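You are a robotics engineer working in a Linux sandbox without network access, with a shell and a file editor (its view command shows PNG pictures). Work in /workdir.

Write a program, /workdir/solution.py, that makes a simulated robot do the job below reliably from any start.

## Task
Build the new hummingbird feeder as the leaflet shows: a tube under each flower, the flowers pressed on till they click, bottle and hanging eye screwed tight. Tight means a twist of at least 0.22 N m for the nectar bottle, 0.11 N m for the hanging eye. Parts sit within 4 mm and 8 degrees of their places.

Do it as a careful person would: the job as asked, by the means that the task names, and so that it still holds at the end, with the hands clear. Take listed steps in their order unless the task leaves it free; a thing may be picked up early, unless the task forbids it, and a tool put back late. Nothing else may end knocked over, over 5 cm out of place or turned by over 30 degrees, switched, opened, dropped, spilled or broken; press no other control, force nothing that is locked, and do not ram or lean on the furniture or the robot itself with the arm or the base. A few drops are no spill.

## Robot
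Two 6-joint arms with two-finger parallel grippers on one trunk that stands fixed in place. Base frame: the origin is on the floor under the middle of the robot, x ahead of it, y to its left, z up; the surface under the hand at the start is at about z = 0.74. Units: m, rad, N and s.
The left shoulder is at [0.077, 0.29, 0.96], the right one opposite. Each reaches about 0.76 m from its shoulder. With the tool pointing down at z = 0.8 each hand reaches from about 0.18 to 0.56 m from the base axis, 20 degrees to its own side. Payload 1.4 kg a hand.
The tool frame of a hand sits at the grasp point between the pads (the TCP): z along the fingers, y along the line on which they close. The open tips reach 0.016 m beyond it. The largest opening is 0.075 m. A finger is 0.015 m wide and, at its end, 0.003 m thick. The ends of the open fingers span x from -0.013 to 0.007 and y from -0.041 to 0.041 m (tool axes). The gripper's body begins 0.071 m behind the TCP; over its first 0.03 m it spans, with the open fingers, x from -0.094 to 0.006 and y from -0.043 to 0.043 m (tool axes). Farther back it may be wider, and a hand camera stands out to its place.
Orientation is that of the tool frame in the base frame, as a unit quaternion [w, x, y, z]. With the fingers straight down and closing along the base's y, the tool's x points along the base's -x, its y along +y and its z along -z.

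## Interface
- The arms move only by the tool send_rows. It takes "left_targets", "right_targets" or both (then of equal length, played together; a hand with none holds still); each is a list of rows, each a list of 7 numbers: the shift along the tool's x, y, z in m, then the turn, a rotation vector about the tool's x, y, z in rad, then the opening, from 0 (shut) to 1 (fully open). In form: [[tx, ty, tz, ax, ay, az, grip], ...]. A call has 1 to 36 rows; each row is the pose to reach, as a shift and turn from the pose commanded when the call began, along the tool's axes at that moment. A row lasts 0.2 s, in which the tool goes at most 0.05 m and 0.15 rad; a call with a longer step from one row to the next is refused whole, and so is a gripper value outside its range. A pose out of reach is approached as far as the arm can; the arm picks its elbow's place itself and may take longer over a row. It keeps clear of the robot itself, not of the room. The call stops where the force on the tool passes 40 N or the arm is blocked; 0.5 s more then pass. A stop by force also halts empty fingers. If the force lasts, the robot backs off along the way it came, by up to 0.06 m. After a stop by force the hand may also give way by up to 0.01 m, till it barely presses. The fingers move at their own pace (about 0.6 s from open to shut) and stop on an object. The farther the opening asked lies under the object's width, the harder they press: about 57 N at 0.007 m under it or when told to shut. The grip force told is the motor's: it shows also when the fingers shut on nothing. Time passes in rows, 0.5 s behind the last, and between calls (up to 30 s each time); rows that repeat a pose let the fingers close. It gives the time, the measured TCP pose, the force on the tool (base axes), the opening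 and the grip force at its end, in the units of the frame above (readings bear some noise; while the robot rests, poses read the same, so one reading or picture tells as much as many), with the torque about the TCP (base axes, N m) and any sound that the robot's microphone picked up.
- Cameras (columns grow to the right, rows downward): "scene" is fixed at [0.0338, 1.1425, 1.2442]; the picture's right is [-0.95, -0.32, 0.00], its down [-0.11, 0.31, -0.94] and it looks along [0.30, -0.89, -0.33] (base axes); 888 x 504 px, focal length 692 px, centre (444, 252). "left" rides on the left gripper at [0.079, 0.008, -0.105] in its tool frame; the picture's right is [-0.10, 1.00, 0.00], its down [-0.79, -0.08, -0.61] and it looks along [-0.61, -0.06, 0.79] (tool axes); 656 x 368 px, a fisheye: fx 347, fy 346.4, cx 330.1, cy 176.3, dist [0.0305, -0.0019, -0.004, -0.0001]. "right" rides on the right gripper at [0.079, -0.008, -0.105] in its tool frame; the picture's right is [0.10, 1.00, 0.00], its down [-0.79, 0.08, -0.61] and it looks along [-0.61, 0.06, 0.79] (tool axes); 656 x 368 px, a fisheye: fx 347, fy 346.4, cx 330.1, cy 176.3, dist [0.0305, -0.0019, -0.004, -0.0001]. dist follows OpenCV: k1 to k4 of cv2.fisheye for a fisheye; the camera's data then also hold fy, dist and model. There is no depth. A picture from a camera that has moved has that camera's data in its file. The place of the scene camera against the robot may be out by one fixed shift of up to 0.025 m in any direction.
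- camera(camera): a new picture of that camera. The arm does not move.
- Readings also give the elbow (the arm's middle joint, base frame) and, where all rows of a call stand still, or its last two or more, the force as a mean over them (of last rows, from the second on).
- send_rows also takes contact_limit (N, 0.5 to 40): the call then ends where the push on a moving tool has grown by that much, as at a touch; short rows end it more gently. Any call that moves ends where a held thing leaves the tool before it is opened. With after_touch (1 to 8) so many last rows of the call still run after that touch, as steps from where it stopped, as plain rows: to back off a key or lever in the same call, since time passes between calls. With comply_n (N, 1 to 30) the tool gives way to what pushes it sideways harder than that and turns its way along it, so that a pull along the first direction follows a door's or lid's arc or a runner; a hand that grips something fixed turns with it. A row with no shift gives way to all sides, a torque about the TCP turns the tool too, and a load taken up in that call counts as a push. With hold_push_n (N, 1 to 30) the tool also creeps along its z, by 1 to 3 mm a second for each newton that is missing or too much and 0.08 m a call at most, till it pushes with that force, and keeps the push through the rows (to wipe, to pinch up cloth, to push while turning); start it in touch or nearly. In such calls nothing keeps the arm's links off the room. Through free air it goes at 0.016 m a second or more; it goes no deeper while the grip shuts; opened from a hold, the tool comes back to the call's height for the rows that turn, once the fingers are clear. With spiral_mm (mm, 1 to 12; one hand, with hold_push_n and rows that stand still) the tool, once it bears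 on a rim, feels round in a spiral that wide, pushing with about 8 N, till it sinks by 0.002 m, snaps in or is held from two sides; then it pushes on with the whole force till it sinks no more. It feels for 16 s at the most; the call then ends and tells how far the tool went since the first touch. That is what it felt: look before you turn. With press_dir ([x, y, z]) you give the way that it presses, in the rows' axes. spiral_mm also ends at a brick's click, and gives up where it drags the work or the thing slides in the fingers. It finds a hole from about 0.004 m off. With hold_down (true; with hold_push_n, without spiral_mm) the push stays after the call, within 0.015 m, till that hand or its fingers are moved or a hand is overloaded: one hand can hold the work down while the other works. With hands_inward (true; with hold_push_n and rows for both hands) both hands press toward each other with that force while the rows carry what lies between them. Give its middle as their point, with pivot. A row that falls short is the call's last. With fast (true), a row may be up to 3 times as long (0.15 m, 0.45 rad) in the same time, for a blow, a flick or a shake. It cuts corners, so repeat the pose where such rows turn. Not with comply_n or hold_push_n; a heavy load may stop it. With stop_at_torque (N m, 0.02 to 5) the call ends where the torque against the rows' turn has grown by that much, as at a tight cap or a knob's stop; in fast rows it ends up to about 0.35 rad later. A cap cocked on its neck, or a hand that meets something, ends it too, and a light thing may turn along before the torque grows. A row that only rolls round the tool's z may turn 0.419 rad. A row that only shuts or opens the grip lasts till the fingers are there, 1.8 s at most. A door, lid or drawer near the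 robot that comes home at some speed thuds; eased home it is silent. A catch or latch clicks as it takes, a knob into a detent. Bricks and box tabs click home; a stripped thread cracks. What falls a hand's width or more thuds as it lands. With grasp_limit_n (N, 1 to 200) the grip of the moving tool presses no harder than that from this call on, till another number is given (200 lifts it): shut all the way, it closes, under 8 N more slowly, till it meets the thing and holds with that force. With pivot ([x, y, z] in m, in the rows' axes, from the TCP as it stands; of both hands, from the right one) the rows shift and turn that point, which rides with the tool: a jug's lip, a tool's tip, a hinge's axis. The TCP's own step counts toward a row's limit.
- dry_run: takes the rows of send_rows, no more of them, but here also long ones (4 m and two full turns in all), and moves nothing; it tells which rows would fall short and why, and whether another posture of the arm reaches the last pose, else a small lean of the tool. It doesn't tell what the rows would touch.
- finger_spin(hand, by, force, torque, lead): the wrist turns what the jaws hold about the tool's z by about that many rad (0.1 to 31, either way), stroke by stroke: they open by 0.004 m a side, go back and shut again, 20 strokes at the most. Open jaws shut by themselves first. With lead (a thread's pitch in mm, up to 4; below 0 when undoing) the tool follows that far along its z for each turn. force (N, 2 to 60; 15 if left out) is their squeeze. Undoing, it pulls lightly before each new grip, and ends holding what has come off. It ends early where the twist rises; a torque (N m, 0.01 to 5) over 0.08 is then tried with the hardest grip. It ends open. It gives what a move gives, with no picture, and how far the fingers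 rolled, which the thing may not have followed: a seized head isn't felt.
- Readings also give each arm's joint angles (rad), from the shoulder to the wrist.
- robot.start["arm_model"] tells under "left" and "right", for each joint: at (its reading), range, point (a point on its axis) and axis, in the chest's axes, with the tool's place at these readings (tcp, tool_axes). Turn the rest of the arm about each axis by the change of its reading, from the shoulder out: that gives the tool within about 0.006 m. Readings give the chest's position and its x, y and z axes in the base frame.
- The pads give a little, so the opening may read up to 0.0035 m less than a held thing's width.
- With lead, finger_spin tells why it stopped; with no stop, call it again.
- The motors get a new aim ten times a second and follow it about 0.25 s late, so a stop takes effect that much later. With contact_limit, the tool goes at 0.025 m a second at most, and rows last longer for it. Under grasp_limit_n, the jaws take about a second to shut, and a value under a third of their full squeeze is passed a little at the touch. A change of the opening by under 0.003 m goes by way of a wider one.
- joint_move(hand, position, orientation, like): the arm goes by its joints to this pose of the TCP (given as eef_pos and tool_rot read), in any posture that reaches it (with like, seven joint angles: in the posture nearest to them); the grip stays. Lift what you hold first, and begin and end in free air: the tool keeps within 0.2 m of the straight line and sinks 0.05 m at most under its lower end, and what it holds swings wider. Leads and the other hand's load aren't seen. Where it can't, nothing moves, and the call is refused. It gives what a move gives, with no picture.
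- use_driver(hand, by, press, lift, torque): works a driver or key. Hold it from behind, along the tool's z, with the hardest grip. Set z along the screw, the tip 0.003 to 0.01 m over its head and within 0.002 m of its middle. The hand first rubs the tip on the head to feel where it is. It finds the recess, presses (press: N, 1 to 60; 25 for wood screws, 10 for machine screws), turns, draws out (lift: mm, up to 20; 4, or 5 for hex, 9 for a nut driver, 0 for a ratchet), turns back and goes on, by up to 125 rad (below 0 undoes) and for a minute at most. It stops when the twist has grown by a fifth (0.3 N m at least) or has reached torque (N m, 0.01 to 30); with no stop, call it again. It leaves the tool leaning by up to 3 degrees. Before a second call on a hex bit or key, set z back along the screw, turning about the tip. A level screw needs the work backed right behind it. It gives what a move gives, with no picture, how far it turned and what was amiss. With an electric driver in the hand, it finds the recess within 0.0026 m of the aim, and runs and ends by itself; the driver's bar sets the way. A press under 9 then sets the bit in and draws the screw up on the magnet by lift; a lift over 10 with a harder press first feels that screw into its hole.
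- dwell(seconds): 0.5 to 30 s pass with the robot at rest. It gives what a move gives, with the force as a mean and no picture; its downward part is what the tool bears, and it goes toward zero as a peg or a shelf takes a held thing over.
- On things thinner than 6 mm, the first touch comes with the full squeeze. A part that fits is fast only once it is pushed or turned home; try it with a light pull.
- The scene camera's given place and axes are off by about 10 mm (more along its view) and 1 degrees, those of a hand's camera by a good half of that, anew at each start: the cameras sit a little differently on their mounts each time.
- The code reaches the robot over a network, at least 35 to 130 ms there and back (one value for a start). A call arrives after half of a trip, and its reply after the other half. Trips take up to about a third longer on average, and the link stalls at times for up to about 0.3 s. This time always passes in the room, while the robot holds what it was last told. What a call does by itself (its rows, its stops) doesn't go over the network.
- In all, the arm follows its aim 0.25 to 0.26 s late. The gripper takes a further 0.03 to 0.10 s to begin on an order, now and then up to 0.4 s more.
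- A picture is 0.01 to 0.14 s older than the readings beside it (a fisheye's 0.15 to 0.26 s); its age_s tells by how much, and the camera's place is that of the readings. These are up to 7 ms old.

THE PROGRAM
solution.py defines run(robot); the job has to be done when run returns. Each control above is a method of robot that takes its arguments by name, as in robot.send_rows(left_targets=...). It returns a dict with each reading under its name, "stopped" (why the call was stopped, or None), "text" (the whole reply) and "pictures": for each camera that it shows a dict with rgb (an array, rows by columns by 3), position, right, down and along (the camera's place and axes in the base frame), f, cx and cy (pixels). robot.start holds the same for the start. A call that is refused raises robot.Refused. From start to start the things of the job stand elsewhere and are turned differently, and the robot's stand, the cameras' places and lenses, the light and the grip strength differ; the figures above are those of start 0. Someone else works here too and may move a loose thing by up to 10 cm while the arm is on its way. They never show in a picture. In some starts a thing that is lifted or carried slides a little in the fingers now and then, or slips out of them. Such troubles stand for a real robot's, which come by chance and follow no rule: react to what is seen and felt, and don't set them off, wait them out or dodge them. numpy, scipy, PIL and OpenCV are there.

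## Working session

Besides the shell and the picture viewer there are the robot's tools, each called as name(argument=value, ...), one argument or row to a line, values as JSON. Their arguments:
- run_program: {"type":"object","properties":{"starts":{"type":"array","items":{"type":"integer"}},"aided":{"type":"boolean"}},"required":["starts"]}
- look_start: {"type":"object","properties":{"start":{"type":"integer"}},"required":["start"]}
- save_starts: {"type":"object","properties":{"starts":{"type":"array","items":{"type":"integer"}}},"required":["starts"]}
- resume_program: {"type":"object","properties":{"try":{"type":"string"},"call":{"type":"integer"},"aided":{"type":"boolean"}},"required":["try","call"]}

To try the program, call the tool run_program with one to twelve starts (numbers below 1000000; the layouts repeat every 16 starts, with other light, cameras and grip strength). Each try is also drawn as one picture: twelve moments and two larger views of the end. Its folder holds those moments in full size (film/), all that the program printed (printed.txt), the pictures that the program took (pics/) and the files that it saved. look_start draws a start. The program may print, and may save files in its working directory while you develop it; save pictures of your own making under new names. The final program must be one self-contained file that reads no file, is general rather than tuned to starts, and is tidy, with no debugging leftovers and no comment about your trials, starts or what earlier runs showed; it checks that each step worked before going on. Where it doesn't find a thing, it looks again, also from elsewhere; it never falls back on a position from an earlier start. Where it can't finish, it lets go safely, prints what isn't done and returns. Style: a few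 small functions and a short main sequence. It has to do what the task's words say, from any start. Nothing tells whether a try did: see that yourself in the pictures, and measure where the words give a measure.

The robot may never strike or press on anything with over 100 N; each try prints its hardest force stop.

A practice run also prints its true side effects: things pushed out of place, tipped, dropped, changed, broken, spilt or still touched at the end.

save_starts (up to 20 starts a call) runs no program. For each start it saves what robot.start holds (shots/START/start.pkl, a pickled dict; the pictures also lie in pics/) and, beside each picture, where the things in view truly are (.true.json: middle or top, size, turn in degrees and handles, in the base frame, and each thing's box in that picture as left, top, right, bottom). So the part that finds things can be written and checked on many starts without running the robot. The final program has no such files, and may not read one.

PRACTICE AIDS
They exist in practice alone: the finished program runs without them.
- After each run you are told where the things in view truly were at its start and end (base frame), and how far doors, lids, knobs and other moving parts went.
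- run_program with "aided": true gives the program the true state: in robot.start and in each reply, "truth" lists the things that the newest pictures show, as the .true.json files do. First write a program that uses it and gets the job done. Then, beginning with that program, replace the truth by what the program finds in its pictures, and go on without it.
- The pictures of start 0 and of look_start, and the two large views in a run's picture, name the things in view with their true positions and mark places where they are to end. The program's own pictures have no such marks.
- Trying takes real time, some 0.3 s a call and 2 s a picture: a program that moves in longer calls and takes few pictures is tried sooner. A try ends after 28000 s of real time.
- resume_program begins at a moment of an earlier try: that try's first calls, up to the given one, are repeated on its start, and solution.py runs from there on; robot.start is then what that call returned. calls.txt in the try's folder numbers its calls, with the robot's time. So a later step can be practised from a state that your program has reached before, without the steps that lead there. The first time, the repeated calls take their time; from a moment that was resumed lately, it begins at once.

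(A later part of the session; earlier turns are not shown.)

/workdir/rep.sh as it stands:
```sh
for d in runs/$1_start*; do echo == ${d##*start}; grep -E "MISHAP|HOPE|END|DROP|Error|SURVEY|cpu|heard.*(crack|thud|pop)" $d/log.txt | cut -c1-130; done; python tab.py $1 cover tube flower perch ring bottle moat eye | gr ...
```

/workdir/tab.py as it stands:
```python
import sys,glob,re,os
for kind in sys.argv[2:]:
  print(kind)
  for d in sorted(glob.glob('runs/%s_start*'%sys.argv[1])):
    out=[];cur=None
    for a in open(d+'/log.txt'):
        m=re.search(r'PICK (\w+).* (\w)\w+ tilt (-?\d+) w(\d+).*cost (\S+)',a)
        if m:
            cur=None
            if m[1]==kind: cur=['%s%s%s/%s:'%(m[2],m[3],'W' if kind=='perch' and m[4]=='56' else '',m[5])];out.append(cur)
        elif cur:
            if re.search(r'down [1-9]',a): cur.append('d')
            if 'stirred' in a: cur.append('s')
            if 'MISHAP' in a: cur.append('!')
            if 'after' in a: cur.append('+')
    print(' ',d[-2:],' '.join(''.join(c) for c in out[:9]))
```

run_program(
  starts=[67,68,71,78,79,75,66,65,70,74,69,77],
)

```text
start 67: the program ran to its end; ended at 1897 s after 1191 calls; force stops 0; side effects: none; picture: runs/025_start67/film.png
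truly, at the start (base frame, m): feeder basin middle [0.54, 0.075, 0.773], turned -85.0 degrees; feeder cover middle [0.629, 0.302, 0.751], turned -87.0 degrees; feed tube middle [0.357, 0.236, 0.756], turned 154.0 degrees; feeder perch middle [0.424, -0.116, 0.765], turned -91.0 degrees; feed tube middle [0.386, 0.106, 0.756], turned 18.0 degrees; feeder perch middle [0.424, -0.162, 0.765], turned -91.0 degrees; feed tube middle [0.489, 0.455, 0.756], turned -90.0 degrees; feeder perch middle [0.423, -0.208, 0.765], turned -91.0 degrees; feed tube middle [0.575, 0.477, 0.756], turned -113.0 degrees; feeder perch middle [0.423, -0.254, 0.765], turned -91.0 degrees; feed tube middle [0.502, 0.255, 0.756], turned 64.0 degrees; feeder perch middle [0.422, -0.3, 0.765], turned -91.0 degrees; seal ring middle [0.351, 0.366, 0.743], turned 115.0 degrees; ant moat middle [0.525, 0.541, 0.753], turned 36.0 degrees; feeder flower middle [0.539, -0.293, 0.75], turned 62.0 degrees; feeder flower middle [0.693, 0.088, 0.75], turned 0.0 degrees
truly, at the end (base frame, m): feeder basin middle [0.394, 0.05, 0.773], turned -115.0 degrees; feeder cover middle [0.39, 0.052, 0.779], turned -115.0 degrees; feeder perch middle [0.459, 0.13, 0.767], turned 47.0 degrees; feeder perch middle [0.481, 0.009, 0.767], turned 155.0 degrees; feeder perch middle [0.285, 0.034, 0.767], turned -169.0 degrees; feeder perch middle [0.374, -0.05, 0.767], turned -98.0 degrees; feeder perch middle [0.337, 0.145, 0.767], turned 119.0 degrees; seal ring middle [0.387, 0.054, 0.793], turned 76.0 degrees; ant moat middle [0.388, 0.054, 0.909], turned -36.0 degrees; feeder flower middle [0.38, 0.004, 0.783], turned 52.0 degrees; feeder flower middle [0.432, 0.033, 0.783], turned -169.0 degrees; feeder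 flower middle [0.42, 0.091, 0.783], turned 22.0 degrees; feeder flower middle [0.337, 0.044, 0.783], turned -179.0 degrees; feeder flower middle [0.362, 0.097, 0.783], turned 136.0 degrees; nectar bottle middle [0.387, 0.054, 0.864], turned 178.0 degrees; hanging eye middle [0.387, 0.054, 0.944], turned 10.0 degrees
The feeder is built.

start 68: the program ran to its end; ended at 709 s after 428 calls; force stops 0; side effects: none; picture: runs/025_start68/film.png
truly, at the start (base frame, m): feeder basin middle [0.493, -0.132, 0.773], turned -82.0 degrees; feeder cover middle [0.573, 0.111, 0.751], turned 106.0 degrees; feed tube middle [0.718, 0.262, 0.756], turned -76.0 degrees; feeder perch middle [0.426, -0.351, 0.765], turned -95.0 degrees; feed tube middle [0.714, 0.122, 0.756], turned 144.0 degrees; feeder perch middle [0.422, -0.396, 0.765], turned -95.0 degrees; feed tube middle [0.351, 0.166, 0.756], turned 141.0 degrees; feeder perch middle [0.418, -0.442, 0.765], turned -95.0 degrees; feed tube middle [0.653, -0.045, 0.756], turned -177.0 degrees; feeder perch middle [0.414, -0.488, 0.765], turned -95.0 degrees; feed tube middle [0.339, -0.134, 0.756], turned 2.0 degrees; feeder perch middle [0.409, -0.534, 0.765], turned -95.0 degrees; seal ring middle [0.702, 0.351, 0.743], turned -156.0 degrees; ant moat middle [0.768, 0.203, 0.753], turned -172.0 degrees; feeder flower middle [0.701, -0.281, 0.75], turned 141.0 degrees; feeder flower middle [0.755, -0.449, 0.75], turned 103.0 degrees
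truly, at the end (base frame, m): feeder basin middle [0.382, -0.098, 0.773], turned 37.0 degrees; feeder cover middle [0.388, -0.108, 0.779], turned -179.0 degrees; feed tube middle [0.341, -0.12, 0.767], turned -26.0 degrees; feeder perch middle [0.426, -0.351, 0.765], turned -95.0 degrees; feed tube middle [0.721, 0.133, 0.746], turned 149.0 degrees; feeder perch middle [0.422, -0.396, 0.765], turned -95.0 degrees; feed tube middle [0.435, -0.118, 0.767], turned -2.0 degrees; feeder perch middle [0.418, -0.442, 0.765], turned -95.0 degrees; feeder perch middle [0.414, -0.488, 0.765], turned -95.0 degrees; feed tube middle [0.39, -0.154, 0.767], turned 125.0 degrees; feeder perch middle [0.409, -0.534, 0.765], turned -95.0 degrees; seal ring middle [0.702, 0.351, 0.743], turned -156.0 degrees; ant moat middle [0.768, 0.203, 0.753], turned -172.0 degrees; feeder flower middle [0.701, -0.281, 0.75], turned 141.0 degrees; feeder flower middle [0.755, -0.449, 0.75], turned 103.0 degrees; feeder flower middle [0.545, -0.297, 0.75], turned 5.0 degrees
Cannot go on: no hand can get at the tube.
Not done: 1 x tube, 5 x flower, 5 x perch, 1 x ring, 1 x bottle, 1 x moat, 1 x eye.

start 71: the program ran to its end; ended at 1462 s after 910 calls; force stops 0; side effects: none; picture: runs/025_start71/film.png
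truly, at the start (base frame, m): feeder basin middle [0.484, -0.063, 0.773], turned -90.0 degrees; feeder cover middle [0.505, 0.173, 0.751], turned -87.0 degrees; feed tube middle [0.291, 0.312, 0.756], turned -133.0 degrees; feeder perch middle [0.366, -0.237, 0.765], turned -93.0 degrees; feed tube middle [0.34, -0.007, 0.756], turned -127.0 degrees; feeder perch middle [0.364, -0.283, 0.765], turned -93.0 degrees; feed tube middle [0.651, -0.04, 0.756], turned 104.0 degrees; feeder perch middle [0.361, -0.329, 0.765], turned -93.0 degrees; feed tube middle [0.361, 0.413, 0.756], turned 163.0 degrees; feeder perch middle [0.359, -0.375, 0.765], turned -93.0 degrees; feed tube middle [0.341, -0.044, 0.756], turned -111.0 degrees; feeder perch middle [0.357, -0.421, 0.765], turned -93.0 degrees; seal ring middle [0.442, 0.301, 0.743], turned 85.0 degrees; ant moat middle [0.668, 0.262, 0.753], turned -58.0 degrees; feeder flower middle [0.31, -0.176, 0.75], turned -138.0 degrees; feeder flower middle [0.316, -0.103, 0.75], turned -157.0 degrees
truly, at the end (base frame, m): feeder basin middle [0.332, -0.063, 0.773], turned 59.0 degrees; feeder cover middle [0.336, -0.066, 0.779], turned 59.0 degrees; feeder perch middle [0.443, -0.057, 0.767], turned 5.0 degrees; feeder perch middle [0.25, -0.013, 0.767], turned -31.0 degrees; feeder perch middle [0.261, -0.136, 0.767], turned -139.0 degrees; feeder perch middle [0.362, 0.035, 0.767], turned -103.0 degrees; feeder perch middle [0.38, -0.163, 0.767], turned 113.0 degrees; seal ring middle [0.339, -0.066, 0.793], turned 13.0 degrees; ant moat middle [0.339, -0.067, 0.909], turned -90.0 degrees; feeder flower middle [0.389, -0.063, 0.783], turned -5.0 degrees; feeder flower middle [0.359, -0.113, 0.783], turned -34.0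 degrees; feeder flower middle [0.297, -0.042, 0.783], turned -105.0 degrees; feeder flower middle [0.351, -0.019, 0.783], turned 99.0 degrees; feeder flower middle [0.302, -0.1, 0.783], turned -42.0 degrees; nectar bottle middle [0.339, -0.067, 0.864], turned -111.0 degrees; hanging eye middle [0.339, -0.067, 0.944], turned 14.0 degrees
The feeder is built.

start 78: the program ran to its end; ended at 1550 s after 958 calls; force stops 0; side effects: none; picture: runs/025_start78/film.png
truly, at the start (base frame, m): feeder basin middle [0.529, 0.024, 0.773], turned 93.0 degrees; feeder cover middle [0.565, 0.275, 0.751], turned -105.0 degrees; feed tube middle [0.424, 0.424, 0.756], turned -40.0 degrees; feeder perch middle [0.305, -0.154, 0.765], turned -90.0 degrees; feed tube middle [0.448, 0.229, 0.756], turned -176.0 degrees; feeder perch middle [0.305, -0.2, 0.765], turned -90.0 degrees; feed tube middle [0.443, 0.188, 0.756], turned 161.0 degrees; feeder perch middle [0.305, -0.246, 0.765], turned -90.0 degrees; feed tube middle [0.292, 0.294, 0.756], turned 150.0 degrees; feeder perch middle [0.305, -0.292, 0.765], turned -90.0 degrees; feed tube middle [0.433, -0.119, 0.756], turned 73.0 degrees; feeder perch middle [0.305, -0.338, 0.765], turned -90.0 degrees; seal ring middle [0.302, 0.122, 0.743], turned 5.0 degrees; ant moat middle [0.521, 0.485, 0.753], turned -68.0 degrees; feeder flower middle [0.589, -0.387, 0.75], turned -140.0 degrees; feeder flower middle [0.472, -0.387, 0.75], turned -94.0 degrees
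truly, at the end (base frame, m): feeder basin middle [0.377, -0.006, 0.773], turned -60.0 degrees; feeder cover middle [0.367, -0.009, 0.779], turned 84.0 degrees; feeder perch middle [0.461, 0.041, 0.767], turned -150.0 degrees; feeder perch middle [0.349, 0.092, 0.767], turned 102.0 degrees; feeder perch middle [0.448, -0.08, 0.767], turned 138.0 degrees; feeder perch middle [0.328, -0.105, 0.767], turned -114.0 degrees; feeder perch middle [0.267, 0.001, 0.767], turned -6.0 degrees; seal ring middle [0.371, -0.01, 0.793], turned -46.0 degrees; ant moat middle [0.371, -0.01, 0.909], turned -135.0 degrees; feeder flower middle [0.321, -0.003, 0.783], turned 138.0 degrees; feeder flower middle [0.35, -0.055, 0.783], turned -86.0 degrees; feeder flower middle [0.361, 0.04, 0.783], turned 108.0 degrees; feeder flower middle [0.414, 0.016, 0.783], turned 78.0 degrees; feeder flower middle [0.407, -0.043, 0.783], turned -98.0 degrees; nectar bottle middle [0.371, -0.01, 0.864], turned 49.0 degrees; hanging eye middle [0.371, -0.01, 0.944], turned -160.0 degrees
The feeder is built.

start 79: the program ran to its end; ended at 1581 s after 1050 calls; force stops 0; side effects: none; picture: runs/025_start79/film.png
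truly, at the start (base frame, m): feeder basin middle [0.541, -0.016, 0.773], turned -86.0 degrees; feeder cover middle [0.53, 0.259, 0.751], turned 149.0 degrees; feed tube middle [0.478, 0.419, 0.756], turned 8.0 degrees; feeder perch middle [0.354, -0.149, 0.765], turned -105.0 degrees; feed tube middle [0.303, 0.431, 0.756], turned -117.0 degrees; feeder perch middle [0.342, -0.193, 0.765], turned -105.0 degrees; feed tube middle [0.602, 0.406, 0.756], turned 133.0 degrees; feeder perch middle [0.331, -0.238, 0.765], turned -105.0 degrees; feed tube middle [0.29, -0.02, 0.756], turned 126.0 degrees; feeder perch middle [0.319, -0.282, 0.765], turned -105.0 degrees; feed tube middle [0.338, 0.105, 0.756], turned -154.0 degrees; feeder perch middle [0.307, -0.327, 0.765], turned -105.0 degrees; seal ring middle [0.585, 0.424, 0.743], turned 27.0 degrees; ant moat middle [0.669, 0.466, 0.753], turned -105.0 degrees; feeder flower middle [0.343, 0.041, 0.75], turned -32.0 degrees; feeder flower middle [0.352, -0.043, 0.75], turned 47.0 degrees
truly, at the end (base frame, m): feeder basin middle [0.347, 0.008, 0.773], turned 154.0 degrees; feeder cover middle [0.35, 0.018, 0.779], turned 9.0 degrees; feeder perch middle [0.333, 0.117, 0.767], turned 100.0 degrees; feeder perch middle [0.443, 0.063, 0.767], turned -152.0 degrees; feeder perch middle [0.305, -0.079, 0.767], turned -117.0 degrees; feeder perch middle [0.425, -0.058, 0.767], turned 136.0 degrees; feeder perch middle [0.248, 0.03, 0.767], turned 171.0 degrees; seal ring middle [0.351, 0.015, 0.793], turned -45.0 degrees; ant moat middle [0.351, 0.016, 0.909], turned -160.0 degrees; feeder flower middle [0.386, -0.021, 0.783], turned -153.0 degrees; feeder flower middle [0.395, 0.037, 0.783], turned -40.0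 degrees; feeder flower middle [0.301, 0.023, 0.783], turned 152.0 degrees; feeder flower middle [0.343, 0.064, 0.783], turned -52.0 degrees; feeder flower middle [0.327, -0.03, 0.783], turned 176.0 degrees; nectar bottle middle [0.351, 0.015, 0.864], turned 19.0 degrees; hanging eye middle [0.351, 0.015, 0.944], turned 19.0 degrees
The feeder is built.

start 75: the program ran to its end; ended at 1637 s after 1028 calls; force stops 0; side effects: none; picture: runs/025_start75/film.png
truly, at the start (base frame, m): feeder basin middle [0.429, -0.116, 0.773], turned -101.0 degrees; feeder cover middle [0.413, 0.125, 0.751], turned -7.0 degrees; feed tube middle [0.19, -0.079, 0.756], turned -163.0 degrees; feeder perch middle [0.297, -0.345, 0.765], turned -88.0 degrees; feed tube middle [0.224, 0.131, 0.756], turned 93.0 degrees; feeder perch middle [0.299, -0.391, 0.765], turned -88.0 degrees; feed tube middle [0.229, -0.121, 0.756], turned -174.0 degrees; feeder perch middle [0.301, -0.437, 0.765], turned -88.0 degrees; feed tube middle [0.28, -0.058, 0.746], turned -137.0 degrees; feeder perch middle [0.303, -0.483, 0.765], turned -88.0 degrees; feed tube middle [0.225, -0.293, 0.756], turned 155.0 degrees; feeder perch middle [0.305, -0.529, 0.765], turned -87.0 degrees; seal ring middle [0.37, 0.327, 0.743], turned -159.0 degrees; ant moat middle [0.566, 0.344, 0.753], turned -132.0 degrees; feeder flower middle [0.253, -0.062, 0.75], turned 164.0 degrees; feeder flower middle [0.292, -0.275, 0.75], turned 150.0 degrees
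truly, at the end (base frame, m): feeder basin middle [0.43, -0.117, 0.773], turned -102.0 degrees; feeder cover middle [0.423, -0.112, 0.779], turned -31.0 degrees; feeder perch middle [0.432, -0.22, 0.767], turned -84.0 degrees; feeder perch middle [0.327, -0.158, 0.767], turned 24.0 degrees; feeder perch middle [0.353, -0.038, 0.767], turned -49.0 degrees; feeder perch middle [0.475, -0.026, 0.767], turned 60.0 degrees; feeder perch middle [0.523, -0.138, 0.767], turned -12.0 degrees; seal ring middle [0.422, -0.116, 0.793], turned 138.0 degrees; ant moat middle [0.422, -0.115, 0.909], turned 180.0 degrees; feeder flower middle [0.388, -0.078, 0.783], turned -151.0 degrees; feeder flower middle [0.375, -0.135, 0.783], turned 133.0 degrees; feeder flower middle [0.426, -0.165, 0.783], turned -39.0 degrees; feeder flower middle [0.47, -0.126, 0.783], turned 153.0 degrees; feeder flower middle [0.447, -0.072, 0.783], turned -177.0 degrees; nectar bottle middle [0.422, -0.116, 0.864], turned 83.0 degrees; hanging eye middle [0.422, -0.116, 0.944], turned -79.0 degrees
The feeder is built.

start 66: the program ran to its end; ended at 1777 s after 1119 calls; force stops 0; side effects: none; picture: runs/025_start66/film.png
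truly, at the start (base frame, m): feeder basin middle [0.508, -0.016, 0.773], turned -87.0 degrees; feeder cover middle [0.63, 0.326, 0.751], turned 88.0 degrees; feed tube middle [0.467, 0.138, 0.756], turned 117.0 degrees; feeder perch middle [0.343, -0.26, 0.765], turned -87.0 degrees; feed tube middle [0.524, 0.14, 0.756], turned -116.0 degrees; feeder perch middle [0.345, -0.306, 0.765], turned -87.0 degrees; feed tube middle [0.368, -0.07, 0.756], turned -170.0 degrees; feeder perch middle [0.348, -0.352, 0.765], turned -87.0 degrees; feed tube middle [0.3, -0.033, 0.756], turned -166.0 degrees; feeder perch middle [0.35, -0.398, 0.765], turned -87.0 degrees; feed tube middle [0.399, 0.243, 0.756], turned -82.0 degrees; feeder perch middle [0.352, -0.444, 0.765], turned -87.0 degrees; seal ring middle [0.307, 0.136, 0.743], turned 172.0 degrees; ant moat middle [0.465, 0.413, 0.753], turned -136.0 degrees; feeder flower middle [0.283, -0.348, 0.75], turned -21.0 degrees; feeder flower middle [0.465, -0.298, 0.75], turned 52.0 degrees
truly, at the end (base frame, m): feeder basin middle [0.387, 0.004, 0.773], turned -87.0 degrees; feeder cover middle [0.376, 0.006, 0.779], turned 56.0 degrees; feeder perch middle [0.407, 0.104, 0.767], turned -104.0 degrees; feeder perch middle [0.483, 0.009, 0.767], turned 3.0 degrees; feeder perch middle [0.292, 0.06, 0.767], turned 147.0 degrees; feeder perch middle [0.416, -0.093, 0.767], turned 112.0 degrees; feeder perch middle [0.299, -0.062, 0.767], turned 38.0 degrees; seal ring middle [0.38, 0.004, 0.793], turned 98.0 degrees; ant moat middle [0.38, 0.005, 0.909], turned 122.0 degrees; feeder flower middle [0.337, 0.032, 0.783], turned 27.0 degrees; feeder flower middle [0.34, -0.027, 0.783], turned 66.0 degrees; feeder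 flower middle [0.396, -0.043, 0.783], turned 66.0 degrees; feeder flower middle [0.429, 0.006, 0.783], turned -18.0 degrees; feeder flower middle [0.392, 0.052, 0.783], turned 83.0 degrees; nectar bottle middle [0.379, 0.004, 0.864], turned 10.0 degrees; hanging eye middle [0.379, 0.004, 0.944], turned 15.0 degrees
The feeder is built.

start 65: the program ran to its end; ended at 1610 s after 1049 calls; force stops 0; side effects: none; picture: runs/025_start65/film.png
truly, at the start (base frame, m): feeder basin middle [0.511, -0.006, 0.773], turned -92.0 degrees; feeder cover middle [0.623, 0.323, 0.751], turned 153.0 degrees; feed tube middle [0.378, 0.1, 0.756], turned -114.0 degrees; feeder perch middle [0.318, -0.11, 0.765], turned -88.0 degrees; feed tube middle [0.45, 0.185, 0.756], turned -119.0 degrees; feeder perch middle [0.319, -0.156, 0.765], turned -88.0 degrees; feed tube middle [0.364, 0.143, 0.756], turned 53.0 degrees; feeder perch middle [0.321, -0.202, 0.765], turned -88.0 degrees; feed tube middle [0.387, 0.458, 0.756], turned -46.0 degrees; feeder perch middle [0.322, -0.248, 0.765], turned -88.0 degrees; feed tube middle [0.358, 0.044, 0.756], turned -11.0 degrees; feeder perch middle [0.323, -0.294, 0.765], turned -88.0 degrees; seal ring middle [0.296, 0.318, 0.743], turned 3.0 degrees; ant moat middle [0.463, 0.459, 0.753], turned -146.0 degrees; feeder flower middle [0.511, 0.154, 0.75], turned 84.0 degrees; feeder flower middle [0.431, -0.44, 0.75], turned -133.0 degrees
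truly, at the end (base frame, m): feeder basin middle [0.362, 0.057, 0.773], turned -93.0 degrees; feeder cover middle [0.35, 0.056, 0.779], turned 123.0 degrees; feeder perch middle [0.273, 0.123, 0.767], turned -39.0 degrees; feeder perch middle [0.458, 0.053, 0.767], turned -2.0 degrees; feeder perch middle [0.267, 0.0, 0.767], turned -147.0 degrees; feeder perch middle [0.382, -0.043, 0.767], turned -75.0 degrees; feeder perch middle [0.391, 0.155, 0.767], turned 69.0 degrees; seal ring middle [0.354, 0.058, 0.793], turned -29.0 degrees; ant moat middle [0.355, 0.057, 0.909], turned 163.0 degrees; feeder flower middle [0.403, 0.056, 0.783], turned 75.0 degrees; feeder flower middle [0.314, 0.09, 0.783], turned -50.0 degrees; feeder flower middle [0.311, 0.031, 0.783], turned -156.0 degrees; feeder flower middle [0.371, 0.105, 0.783], turned -166.0 degrees; feeder flower middle [0.366, 0.01, 0.783], turned -81.0 degrees; nectar bottle middle [0.354, 0.058, 0.864], turned 71.0 degrees; hanging eye middle [0.354, 0.058, 0.944], turned -178.0 degrees
The feeder is built.

start 70: the program ran to its end; ended at 1542 s after 968 calls; force stops 0; side effects: none; picture: runs/025_start70/film.png
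truly, at the start (base frame, m): feeder basin middle [0.461, 0.042, 0.773], turned -171.0 degrees; feeder cover middle [0.71, 0.386, 0.751], turned -172.0 degrees; feed tube middle [0.413, 0.38, 0.756], turned 32.0 degrees; feeder perch middle [0.314, -0.169, 0.765], turned -93.0 degrees; feed tube middle [0.251, 0.229, 0.756], turned 74.0 degrees; feeder perch middle [0.312, -0.215, 0.765], turned -93.0 degrees; feed tube middle [0.25, 0.167, 0.756], turned -151.0 degrees; feeder perch middle [0.309, -0.261, 0.765], turned -93.0 degrees; feed tube middle [0.239, 0.291, 0.756], turned -58.0 degrees; feeder perch middle [0.306, -0.307, 0.765], turned -93.0 degrees; feed tube middle [0.492, 0.19, 0.756], turned 46.0 degrees; feeder perch middle [0.304, -0.352, 0.765], turned -93.0 degrees; seal ring middle [0.235, 0.387, 0.743], turned -110.0 degrees; ant moat middle [0.419, 0.454, 0.753], turned -88.0 degrees; feeder flower middle [0.442, -0.168, 0.75], turned -180.0 degrees; feeder flower middle [0.257, 0.093, 0.75], turned -131.0 degrees
truly, at the end (base frame, m): feeder basin middle [0.42, 0.028, 0.773], turned 38.0 degrees; feeder cover middle [0.428, 0.026, 0.779], turned -34.0 degrees; feeder perch middle [0.525, -0.007, 0.767], turned 164.0 degrees; feeder perch middle [0.484, 0.108, 0.767], turned 56.0 degrees; feeder perch middle [0.361, 0.105, 0.767], turned 127.0 degrees; feeder perch middle [0.428, -0.082, 0.767], turned -88.0 degrees; feeder perch middle [0.327, -0.014, 0.767], turned 19.0 degrees; seal ring middle [0.426, 0.022, 0.793], turned 101.0 degrees; ant moat middle [0.424, 0.022, 0.909], turned -160.0 degrees; feeder flower middle [0.394, 0.062, 0.783], turned 33.0 degrees; feeder flower middle [0.427, -0.027, 0.783], turned 164.0 degrees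; feeder flower middle [0.474, 0.009, 0.783], turned 33.0 degrees; feeder flower middle [0.379, 0.006, 0.783], turned -14.0 degrees; feeder flower middle [0.453, 0.065, 0.783], turned 48.0 degrees; nectar bottle middle [0.425, 0.022, 0.864], turned -137.0 degrees; hanging eye middle [0.425, 0.022, 0.944], turned 101.0 degrees
The feeder is built.

start 74: the program ran to its end; ended at 1637 s after 1060 calls; force stops 0; side effects: none; picture: runs/025_start74/film.png
truly, at the start (base frame, m): feeder basin middle [0.483, -0.15, 0.773], turned -91.0 degrees; feeder cover middle [0.595, 0.084, 0.751], turned -84.0 degrees; feed tube middle [0.435, 0.0, 0.756], turned 150.0 degrees; feeder perch middle [0.36, -0.313, 0.765], turned -87.0 degrees; feed tube middle [0.45, 0.146, 0.756], turned 67.0 degrees; feeder perch middle [0.363, -0.359, 0.765], turned -87.0 degrees; feed tube middle [0.325, -0.088, 0.756], turned 60.0 degrees; feeder perch middle [0.365, -0.405, 0.765], turned -87.0 degrees; feed tube middle [0.655, -0.123, 0.756], turned 14.0 degrees; feeder perch middle [0.367, -0.451, 0.765], turned -87.0 degrees; feed tube middle [0.638, 0.28, 0.756], turned 87.0 degrees; feeder perch middle [0.369, -0.497, 0.765], turned -87.0 degrees; seal ring middle [0.693, 0.355, 0.743], turned 40.0 degrees; ant moat middle [0.766, 0.159, 0.753], turned -43.0 degrees; feeder flower middle [0.297, -0.322, 0.75], turned -16.0 degrees; feeder flower middle [0.627, -0.209, 0.75], turned 167.0 degrees
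truly, at the end (base frame, m): feeder basin middle [0.425, -0.081, 0.773], turned 26.0 degrees; feeder cover middle [0.426, -0.084, 0.779], turned 26.0 degrees; feeder perch middle [0.503, -0.016, 0.767], turned 44.0 degrees; feeder perch middle [0.383, 0.006, 0.767], turned 116.0 degrees; feeder perch middle [0.409, -0.19, 0.767], turned 80.0 degrees; feeder perch middle [0.325, -0.102, 0.767], turned 8.0 degrees; feeder perch middle [0.519, -0.136, 0.767], turned -27.0 degrees; seal ring middle [0.429, -0.087, 0.793], turned -2.0 degrees; ant moat middle [0.427, -0.089, 0.909], turned -114.0 degrees; feeder flower middle [0.379, -0.095, 0.783], turned -13.0 degrees; feeder flower middle [0.406, -0.043, 0.783], turned -144.0 degrees; feeder flower middle [0.464, -0.053, 0.783], turned 146.0 degrees; feeder flower middle [0.472, -0.111, 0.783], turned -161.0 degrees; feeder flower middle [0.419, -0.137, 0.783], turned 172.0 degrees; nectar bottle middle [0.428, -0.088, 0.864], turned 55.0 degrees; hanging eye middle [0.428, -0.088, 0.944], turned -16.0 degrees
The feeder is built.

start 69: the program ran to its end; ended at 1400 s after 886 calls; force stops 0; side effects: none; picture: runs/025_start69/film.png
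truly, at the start (base frame, m): feeder basin middle [0.39, -0.134, 0.773], turned 2.0 degrees; feeder cover middle [0.507, 0.114, 0.751], turned -106.0 degrees; feed tube middle [0.377, 0.067, 0.756], turned 147.0 degrees; feeder perch middle [0.301, -0.296, 0.765], turned -87.0 degrees; feed tube middle [0.453, 0.289, 0.756], turned 145.0 degrees; feeder perch middle [0.303, -0.342, 0.765], turned -87.0 degrees; feed tube middle [0.248, -0.075, 0.756], turned -11.0 degrees; feeder perch middle [0.306, -0.388, 0.765], turned -87.0 degrees; feed tube middle [0.369, 0.175, 0.756], turned -111.0 degrees; feeder perch middle [0.309, -0.434, 0.765], turned -87.0 degrees; feed tube middle [0.272, 0.184, 0.756], turned 70.0 degrees; feeder perch middle [0.311, -0.48, 0.765], turned -87.0 degrees; seal ring middle [0.335, 0.35, 0.743], turned -24.0 degrees; ant moat middle [0.705, 0.155, 0.753], turned 146.0 degrees; feeder flower middle [0.381, -0.378, 0.75], turned -74.0 degrees; feeder flower middle [0.561, -0.048, 0.75], turned -130.0 degrees
truly, at the end (base frame, m): feeder basin middle [0.39, -0.133, 0.773], turned 2.0 degrees; feeder cover middle [0.391, -0.144, 0.779], turned -143.0 degrees; feeder perch middle [0.453, -0.222, 0.767], turned 128.0 degrees; feeder perch middle [0.29, -0.111, 0.767], turned -16.0 degrees; feeder perch middle [0.387, -0.037, 0.767], turned 92.0 degrees; feeder perch middle [0.331, -0.227, 0.767], turned 56.0 degrees; feeder perch middle [0.487, -0.106, 0.767], turned 19.0 degrees; seal ring middle [0.39, -0.141, 0.793], turned -142.0 degrees; ant moat middle [0.389, -0.141, 0.909], turned 144.0 degrees; feeder flower middle [0.419, -0.181, 0.783], turned 15.0 degrees; feeder flower middle [0.361, -0.182, 0.783], turned -117.0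 degrees; feeder flower middle [0.341, -0.126, 0.783], turned 88.0 degrees; feeder flower middle [0.388, -0.091, 0.783], turned 44.0 degrees; feeder flower middle [0.436, -0.124, 0.783], turned -106.0 degrees; nectar bottle middle [0.39, -0.14, 0.864], turned 96.0 degrees; hanging eye middle [0.39, -0.14, 0.944], turned 164.0 degrees
The feeder is built.

start 77: the program ran to its end; ended at 1585 s after 1035 calls; force stops 0; side effects: none; picture: runs/025_start77/film.png
truly, at the start (base frame, m): feeder basin middle [0.405, -0.075, 0.773], turned -89.0 degrees; feeder cover middle [0.535, 0.175, 0.751], turned -89.0 degrees; feed tube middle [0.456, 0.297, 0.756], turned -166.0 degrees; feeder perch middle [0.308, -0.278, 0.765], turned -89.0 degrees; feed tube middle [0.331, 0.339, 0.756], turned 46.0 degrees; feeder perch middle [0.309, -0.324, 0.765], turned -89.0 degrees; feed tube middle [0.563, 0.325, 0.756], turned 87.0 degrees; feeder perch middle [0.309, -0.371, 0.765], turned -90.0 degrees; feed tube middle [0.422, 0.23, 0.756], turned 54.0 degrees; feeder perch middle [0.311, -0.416, 0.765], turned -89.0 degrees; feed tube middle [0.249, 0.106, 0.756], turned -28.0 degrees; feeder perch middle [0.312, -0.462, 0.765], turned -89.0 degrees; seal ring middle [0.261, 0.375, 0.743], turned -33.0 degrees; ant moat middle [0.372, 0.399, 0.753], turned 111.0 degrees; feeder flower middle [0.246, -0.02, 0.75], turned 115.0 degrees; feeder flower middle [0.567, -0.239, 0.75], turned 96.0 degrees
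truly, at the end (base frame, m): feeder basin middle [0.405, -0.076, 0.773], turned -90.0 degrees; feeder cover middle [0.4, -0.075, 0.779], turned -90.0 degrees; feeder perch middle [0.43, -0.174, 0.767], turned -72.0 degrees; feeder perch middle [0.312, -0.015, 0.767], turned -36.0 degrees; feeder perch middle [0.501, -0.075, 0.767], turned 0.0 degrees; feeder perch middle [0.429, 0.023, 0.767], turned 72.0 degrees; feeder perch middle [0.313, -0.138, 0.767], turned 36.0 degrees; seal ring middle [0.398, -0.076, 0.793], turned -141.0 degrees; ant moat middle [0.398, -0.076, 0.909], turned 35.0 degrees; feeder flower middle [0.412, -0.122, 0.783], turned 169.0 degrees; feeder flower middle [0.356, -0.105, 0.783], turned 64.0 degrees; feeder flower middle [0.446, -0.075, 0.783], turned 51.0 degrees; feeder flower middle [0.356, -0.046, 0.783], turned 165.0 degrees; feeder flower middle [0.412, -0.027, 0.783], turned 50.0 degrees; nectar bottle middle [0.397, -0.076, 0.864], turned 166.0 degrees; hanging eye middle [0.397, -0.076, 0.944], turned -7.0 degrees
The feeder is built.
```

```bash
cd /workdir && ls runs | tail -3 && sh rep.sh 025
```

```text
025_start77
025_start78
025_start79
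== 65
31 t56 SURVEY {} basin(504 -6 773 l0 h-2 c2)
1049 t1610 cpu 55
== 66
31 t56 SURVEY {} basin(501 -17 773 l0 h3 c2) bottle(608 -94 766 l90 h84 c2)
388 t572 MISHAP the flower does not show where it was
731 t1101 MISHAP the bottle does not show where it was
855 t1331 MISHAP the fingers did not get round the bottle
907 t1424 MISHAP the moat does not show where it was
1119 t1777 cpu 71
== 67
30 t55 SURVEY {} basin(533 75 773 l0 h5 c2)
1191 t1896 cpu 84
== 68
30 t57 SURVEY {} basin(487 -133 773 l0 h8 c2)
246 t393 MISHAP the tube did not go in
323 t522 MISHAP the fingers did not get round the tube
420 t688 MISHAP the fingers missed the tube
425 t699 MISHAP the tube does not show where it was
428 t709 cpu 56
== 69
31 t55 SURVEY {} basin(390 -141 773 l0 h20 c2) flower(235 -503 749 l0 h67 c1)
240 t360 MISHAP the flower does not show where it was
886 t1400 cpu 56
== 70
30 t55 SURVEY {} basin(461 50 773 l0 h63 c2) bottle(604 -189 797 l44 h-0 c2) tube(252 230 756 l0 h0 c1)
51 t94 MISHAP stopped in row 10 (left hand): the held thing left the tool; the commanded pose is now the measured one
968 t1542 cpu 65
== 71
31 t56 SURVEY {} basin(477 -63 773 l0 h-0 c2)
910 t1462 cpu 59
== 74
31 t55 SURVEY {} basin(476 -150 773 l0 h71 c2) bottle(393 -582 805 l0 h-5 c1)
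641 t945 MISHAP the ring does not show where it was
1060 t1637 cpu 63
== 75
30 t55 SURVEY {'rack': 1} basin(422 -115 773 l0 h60 c2) bottle(346 -217 766 l89 h-177 c2) tube(280 -57 746 l82 h-99 c2) eye(208 -5
1006 t1601 MISHAP there is no way to that pose
1028 t1637 cpu 80
== 77
30 t54 SURVEY {} basin(398 -75 773 l0 h1 c2) flower(246 -21 753 l72 h67 c1) bottle(350 -359 806 l38 h-150 c2) rack(310 -342 749 l0
1035 t1585 cpu 63
== 78
30 t53 SURVEY {} basin(537 24 773 l0 h39 c2)
36 t70 MISHAP the basin does not show where it was
958 t1550 cpu 55
== 79
31 t55 SURVEY {} basin(534 -17 773 l0 h4 c2)
1050 t1581 cpu 64
cover
  65 l28/0.4:d+
  66 l28/0.4:d+
  67 l28/0.4:d+
  68 l35/0.7:d+
  69 l28/0.3:d+
  70 l42/2.3:! l42/2.1:d+
  71 l28/0.4:d+
  74 l35/1.8:d+
  75 r21/0.2:d+
  77 l14/0.2:d+
  78 l14/0.2:d+
  79 l35/0.7:d+
tube
  65 r14/-0.0:d+ l14/0.0:d+ r21/0.1:d+ l21/0.3:d+ l35/1.0:dd+
  66 r14/-0.0:d+ l14/0.0:d+ r21/0.1:d+ l21/0.2:d+ l35/1.7:d+
  67 l14/0.0:d+ l21/0.1:d+ l21/0.1:d+ l28/0.6:d+ l35/0.8:d+
  68 r7/-0.1:d+ r21/0.1:d+ l42/2.0:dddddddddd!dddddd+ r42/2.8:! r42/3.2:ddd+ l42/2.8:! l49/4.1:!
  69 r7/-0.1:d+ r7/0.0:d+ l21/0.2:d+ r28/0.5:d+ r21/0.8:d+
  70 l7/-0.1:d+ l7/-0.0:d+ l7/-0.0:d+ l14/0.1:d+ l21/0.6:dd+
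  71 r7/-0.1:d+ r7/-0.1:d+ l28/0.4:dd+ l35/1.3:d+ r42/2.3:dddd+
  74 r7/-0.1:d+ r7/-0.1:d+ r28/0.6:d+ r35/1.0:dd+ l28/0.5:d+
  75 r21/3.9: r35/4.4: r7/-0.1:d+ r7/0.3:d+ l-21/0.8:d+ r-7/0.7:d+ r0/0.8:ddddd+
  77 l7/-0.1:d+ l7/-0.1:d+ l14/-0.0:d+ r7/-0.1:d+ l21/0.4:d+
  78 r7/-0.1:d+ l7/-0.1:d+ l14/0.1:d+ l14/0.1:dd+ l21/0.4:dd+
  79 l7/-0.1:dd+ l7/-0.1:d+ l7/-0.1:d+ l14/0.1:d+ l21/0.5:d+
flower
  65 r7/0.0:dddd+ r7/0.0:d+ l7/0.1:dddddd+ r7/0.1:dddd+ r28/0.8:d+
  66 r7/0.1:d+ r7/0.1:d+ r7/1.4:dddddd+ r14/1.8:d+ r14/0.1:! r21/0.3:d+
  67 r28/0.8:ddddd+ r42/2.3:dd+ r14/2.5: l35/1.2:ddd+ r35/2.1:dd+ l49/10.4: l7/0.0:d+
  69 r7/0.0:d+ r7/0.1:! r7/0.1:d+ r7/0.1:d+ r7/0.1:d+ r28/0.6:d+
  70 l7/0.0:d+ l7/0.1:d+ r14/0.2:d+ r14/0.2:d+ r28/0.7:d+
  71 r7/0.0:dd+ r7/0.1:d+ r14/0.1:d+ r21/0.5:d+ r21/0.7:d+
  74 r7/0.0:dd+ r21/0.5:dddd+ r28/0.5:d+ r28/0.6:dddd+ r7/0.7:d+
  75 r-7/0.6: r7/0.0:d+ r7/0.1:d+ r14/0.1:dd+ r7/0.1:dd+ r14/0.2:dddd+
  77 r-7/4.1: r7/0.0:dddd+ r14/0.2:dd+ r21/0.3:d+ r35/0.9:dddd+ r0/3.4:ddd+
  78 r7/0.1:dddd+ r7/0.1:d+ r14/0.2:d+ r28/0.5:d+ r28/0.9:dd+
  79 l7/0.0:d+ l7/0.0:d+ r21/0.3:dd+ r28/0.6:dddddddddd+ r35/1.5:d+
perch
  65 l7W/0.1:d+ l21W/0.2:d+ r7W/0.2:d+ r7W/0.4:d+ r28W/0.7:d+
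  66 r7W/0.1:d+ r7W/0.4:ddd+ r7W/0.4:d+ r28W/0.6:ddddd+ r28W/0.6:d+
  67 r21W/0.3:d+ l35W/0.8:d+ r28W/0.9:ddddd+ r7W/0.2:d+ r7W/0.3:d+
  69 r14W/0.1:d+ r7W/0.2:d+ r7W/0.2:dd+ r7W/0.3:dd+ r7W/0.4:d+
  70 l21W/0.1:d+ r7W/0.2:d+ r14W/0.4:d+ r7W/0.2:d+ r7W/0.3:d+
  71 r7W/0.2:d+ r7W/0.4:dd+ r7W/0.4:ddd+ r28W/0.9:d+ r7W/0.3:dd+
  74 r7W/0.1:d+ r21W/0.2:dd+ r7W/0.3:d+ r7W/0.4:d+ r21W/0.4:dddd+
  75 r14W/0.1:dd+ r14W/0.2:dd+ r7W/0.3:d+ r0W/2.4:d+ r7/2.9:dd+
  77 r7W/0.1:d+ r14W/0.2:d+ r14W/0.3:d+ r7W/0.4:dd+ r7W/0.5:ddd+
  78 l14W/0.1:d+ r7W/0.2:d+ l35W/0.7:d+ r-14W/1.0:d+ r7W/0.3:d+
  79 r7W/0.1:d+ l35W/0.6:d+ r7W/0.1:d+ r7W/0.3:d+ r7W/0.3:d+
ring
  65 l7/0.4:d+
  66 l7/0.4:dd+
  67 l7/0.4:d+
  69 l28/0.7:ddddd+
  70 l14/1.7:d+
  71 l14/0.4:d+
  74 l35/2.2:! l35/1.1:d+
  75 l28/0.7:d+
  77 l14/0.5:d+
  78 r7/0.4:d+
  79 l21/0.5:dddd+
bottle
  65 r14/0.1:+++++++
  66 r-14/4.6: r-7/3.2: r-21/2.9:! r0/6.6: r56/2.0:+++++!+++
  67 l14/0.4: l14/0.0:+++++++
  69 r21/0.1:+++++++
  70 r21/2.8: r21/0.1:+++++++
  71 r14/0.0:+++++++
  74 r7/0.0:+++++++
  75 r28/3.0: r7/0.1:+++++++
  77 r42/0.7: r7/0.0:+++++++
  78 r7/0.0:+++++++
  79 r7/0.0:+++++++
moat
  65 l14/0.0:d+
  66 l14/0.0:! l14/0.1:d+
  67 l21/0.1:d+
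  69 l49/2.5: r14/0.1:d+
  70 l21/0.1:d+
  71 l35/0.7:d+
  74 l56/6.9: r21/0.1:d+
  75 l35/0.6:d+
  77 l28/0.2:d+
  78 l14/0.0:dd+
  79 l42/2.0:d+
eye
  65 r21/0.1:++++++++++++++
  66 r21/0.1:+++++++++++++
  67 r54/3.0: r28/0.2:++++++++++++
  69 r7/0.9:++++++++
  70 l7/3.1: l21/-0.0:+++++++++++++
  71 r7/-0.1:+++++++
  74 r14/-0.0:++++++++++++++
  75 r14/0.0:++++++++++!+
  77 r14/-0.0:++++++++++++
  78 r14/0.2:+++++++
  79 r14/-0.0:+++++++++++++
```

```bash
cd /workdir && cp solution.py sol_025_dev.py && rm -rf lib025 && cp -r lib lib025 && grep -n -v -E "down|aimed|touched" runs/025_start68/log.txt | cut -c1-170 | tail -50; sed -n 405,428p runs/025_start68/calls.txt | cut -c1-200
```

```text
1:30 t57 SURVEY {} basin(487 -133 773 l0 h8 c2)
2:30 t57 PICK cover(579 112 751 l0 h-20 c2) left tilt 35 w38 o57 cost 0.7 
3:44 t85   width 35.8
4:46 t87   held w 35.8 [9.9 -0.3 21.1] q0.60
5:46 t87 FIT [487.4 -132.9] left tilt 34 r605 q3 1.10 q5 0.0 q6 0.0
9:67 t116   after [-0.1 -0.1 0.4] 1.7 q0.78 True
10:67 t116 PICK tube(340 -135 756 l0 h1 c2) right tilt 7 w14 o46 cost -0.1 
11:80 t140   width 12.9
12:82 t142   held w 12.9 [3.7 0.2 37.2] q0.81
13:82 t142 FIT [443.1 -108.4] right tilt 7 r427 q3 1.45 q5 0.0 q6 -0.0
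17:99 t165   after [-0.6 -0.1 -0.8] 1.8 q0.86 True
18:99 t165 PICK tube(353 165 756 l0 h-4 c2) right tilt 21 w14 o46 cost 0.1 
19:108 t176   width 12.6
20:110 t178   held w 12.6 [9.9 0.3 35.2] q0.77
21:110 t178 FIT [450.8 -166.8] right tilt 22 r409 q3 1.90 q5 -0.1 q6 -0.1
25:125 t200   after [-0.4 -0.1 -0.9] 0.9 q0.78 True
26:125 t200 PICK tube(720 261 756 l0 h-2 c2) left tilt 42 w14 o46 cost 2.0 
27:139 t223   width 12.9
28:141 t225   held w 12.9 [21.6 0.2 29.8] q0.84
29:141 t225 FIT [497.1 -83.1] left tilt 44 r576 q3 1.60 q5 -0.0 q6 -0.0
60:246 t393 MISHAP the tube did not go in
61:258 t419 FIT [496.5 -84.0] left tilt 48 r577 q3 1.41 q5 0.6 q6 0.7
80:311 t492   after [-0.5 0.1 -0.1] 2.7 q0.76 True
81:311 t492 PICK tube(655 -46 756 l0 h-1 c2) right tilt 42 w14 o46 cost 2.8 
82:323 t522 MISHAP the fingers did not get round the tube
83:324 t525 PICK tube(656 -45 756 l0 h-1 c2) right tilt 42 w14 o46 cost 3.2 
84:338 t549   width 13.1
85:341 t553   held w 13.1 [20.3 0.1 29.1] q0.76
86:341 t553 FIT [508.4 -177.9] right tilt 43 r460 q3 2.11 q5 -0.1 q6 -0.1
96:380 t614   after [-0.0 -0.1 -0.3] 0.9 q0.82 True
97:380 t614 PICK basin(488 -134 773 l0 h8 c2) right tilt 7 w18 o37 cost 7.3 TO TABLE
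98:390 t634   width 17.6
99:392 t637   held w 17.6 [6.4 -0.4 66.9] q0.74
100:392 t637 SET [390.0 -105.0] lean 0 right tilt 6 r382 q3 1.72 q5 -0.1 q6 -0.8
101:404 t656   lies basin(389 -103 773 l0 h127 c2)
102:404 t656 PICK tube(717 121 756 l0 h-0 c2) left tilt 42 w14 o46 cost 2.8 
103:420 t688   width 0.0
104:420 t688 MISHAP the fingers missed the tube
105:422 t692 PICK tube(718 121 756 l0 h-0 c2) left tilt 49 w14 o46 cost 4.1 
106:425 t699 MISHAP the tube does not show where it was
107:428 t709 cpu 56
405 664.5 s send_rows
406 665.4 s joint_move
407 666.2 s joint_move
408 671.9 s send_rows
409 672.7 s joint_move
410 672.9 s camera
411 674.8 s send_rows
412 674.9 s camera
413 676.8 s send_rows
414 678.4 s dwell
415 678.5 s camera
416 680.0 s send_rows
417 682.7 s send_rows
418 685.3 s send_rows
419 686.5 s send_rows
420 687.8 s send_rows
421 688.8 s send_rows
422 691.8 s send_rows
423 698.1 s send_rows
424 699.0 s joint_move
425 699.1 s camera
426 702.3 s send_rows
427 708.0 s send_rows
428 708.9 s joint_move
```

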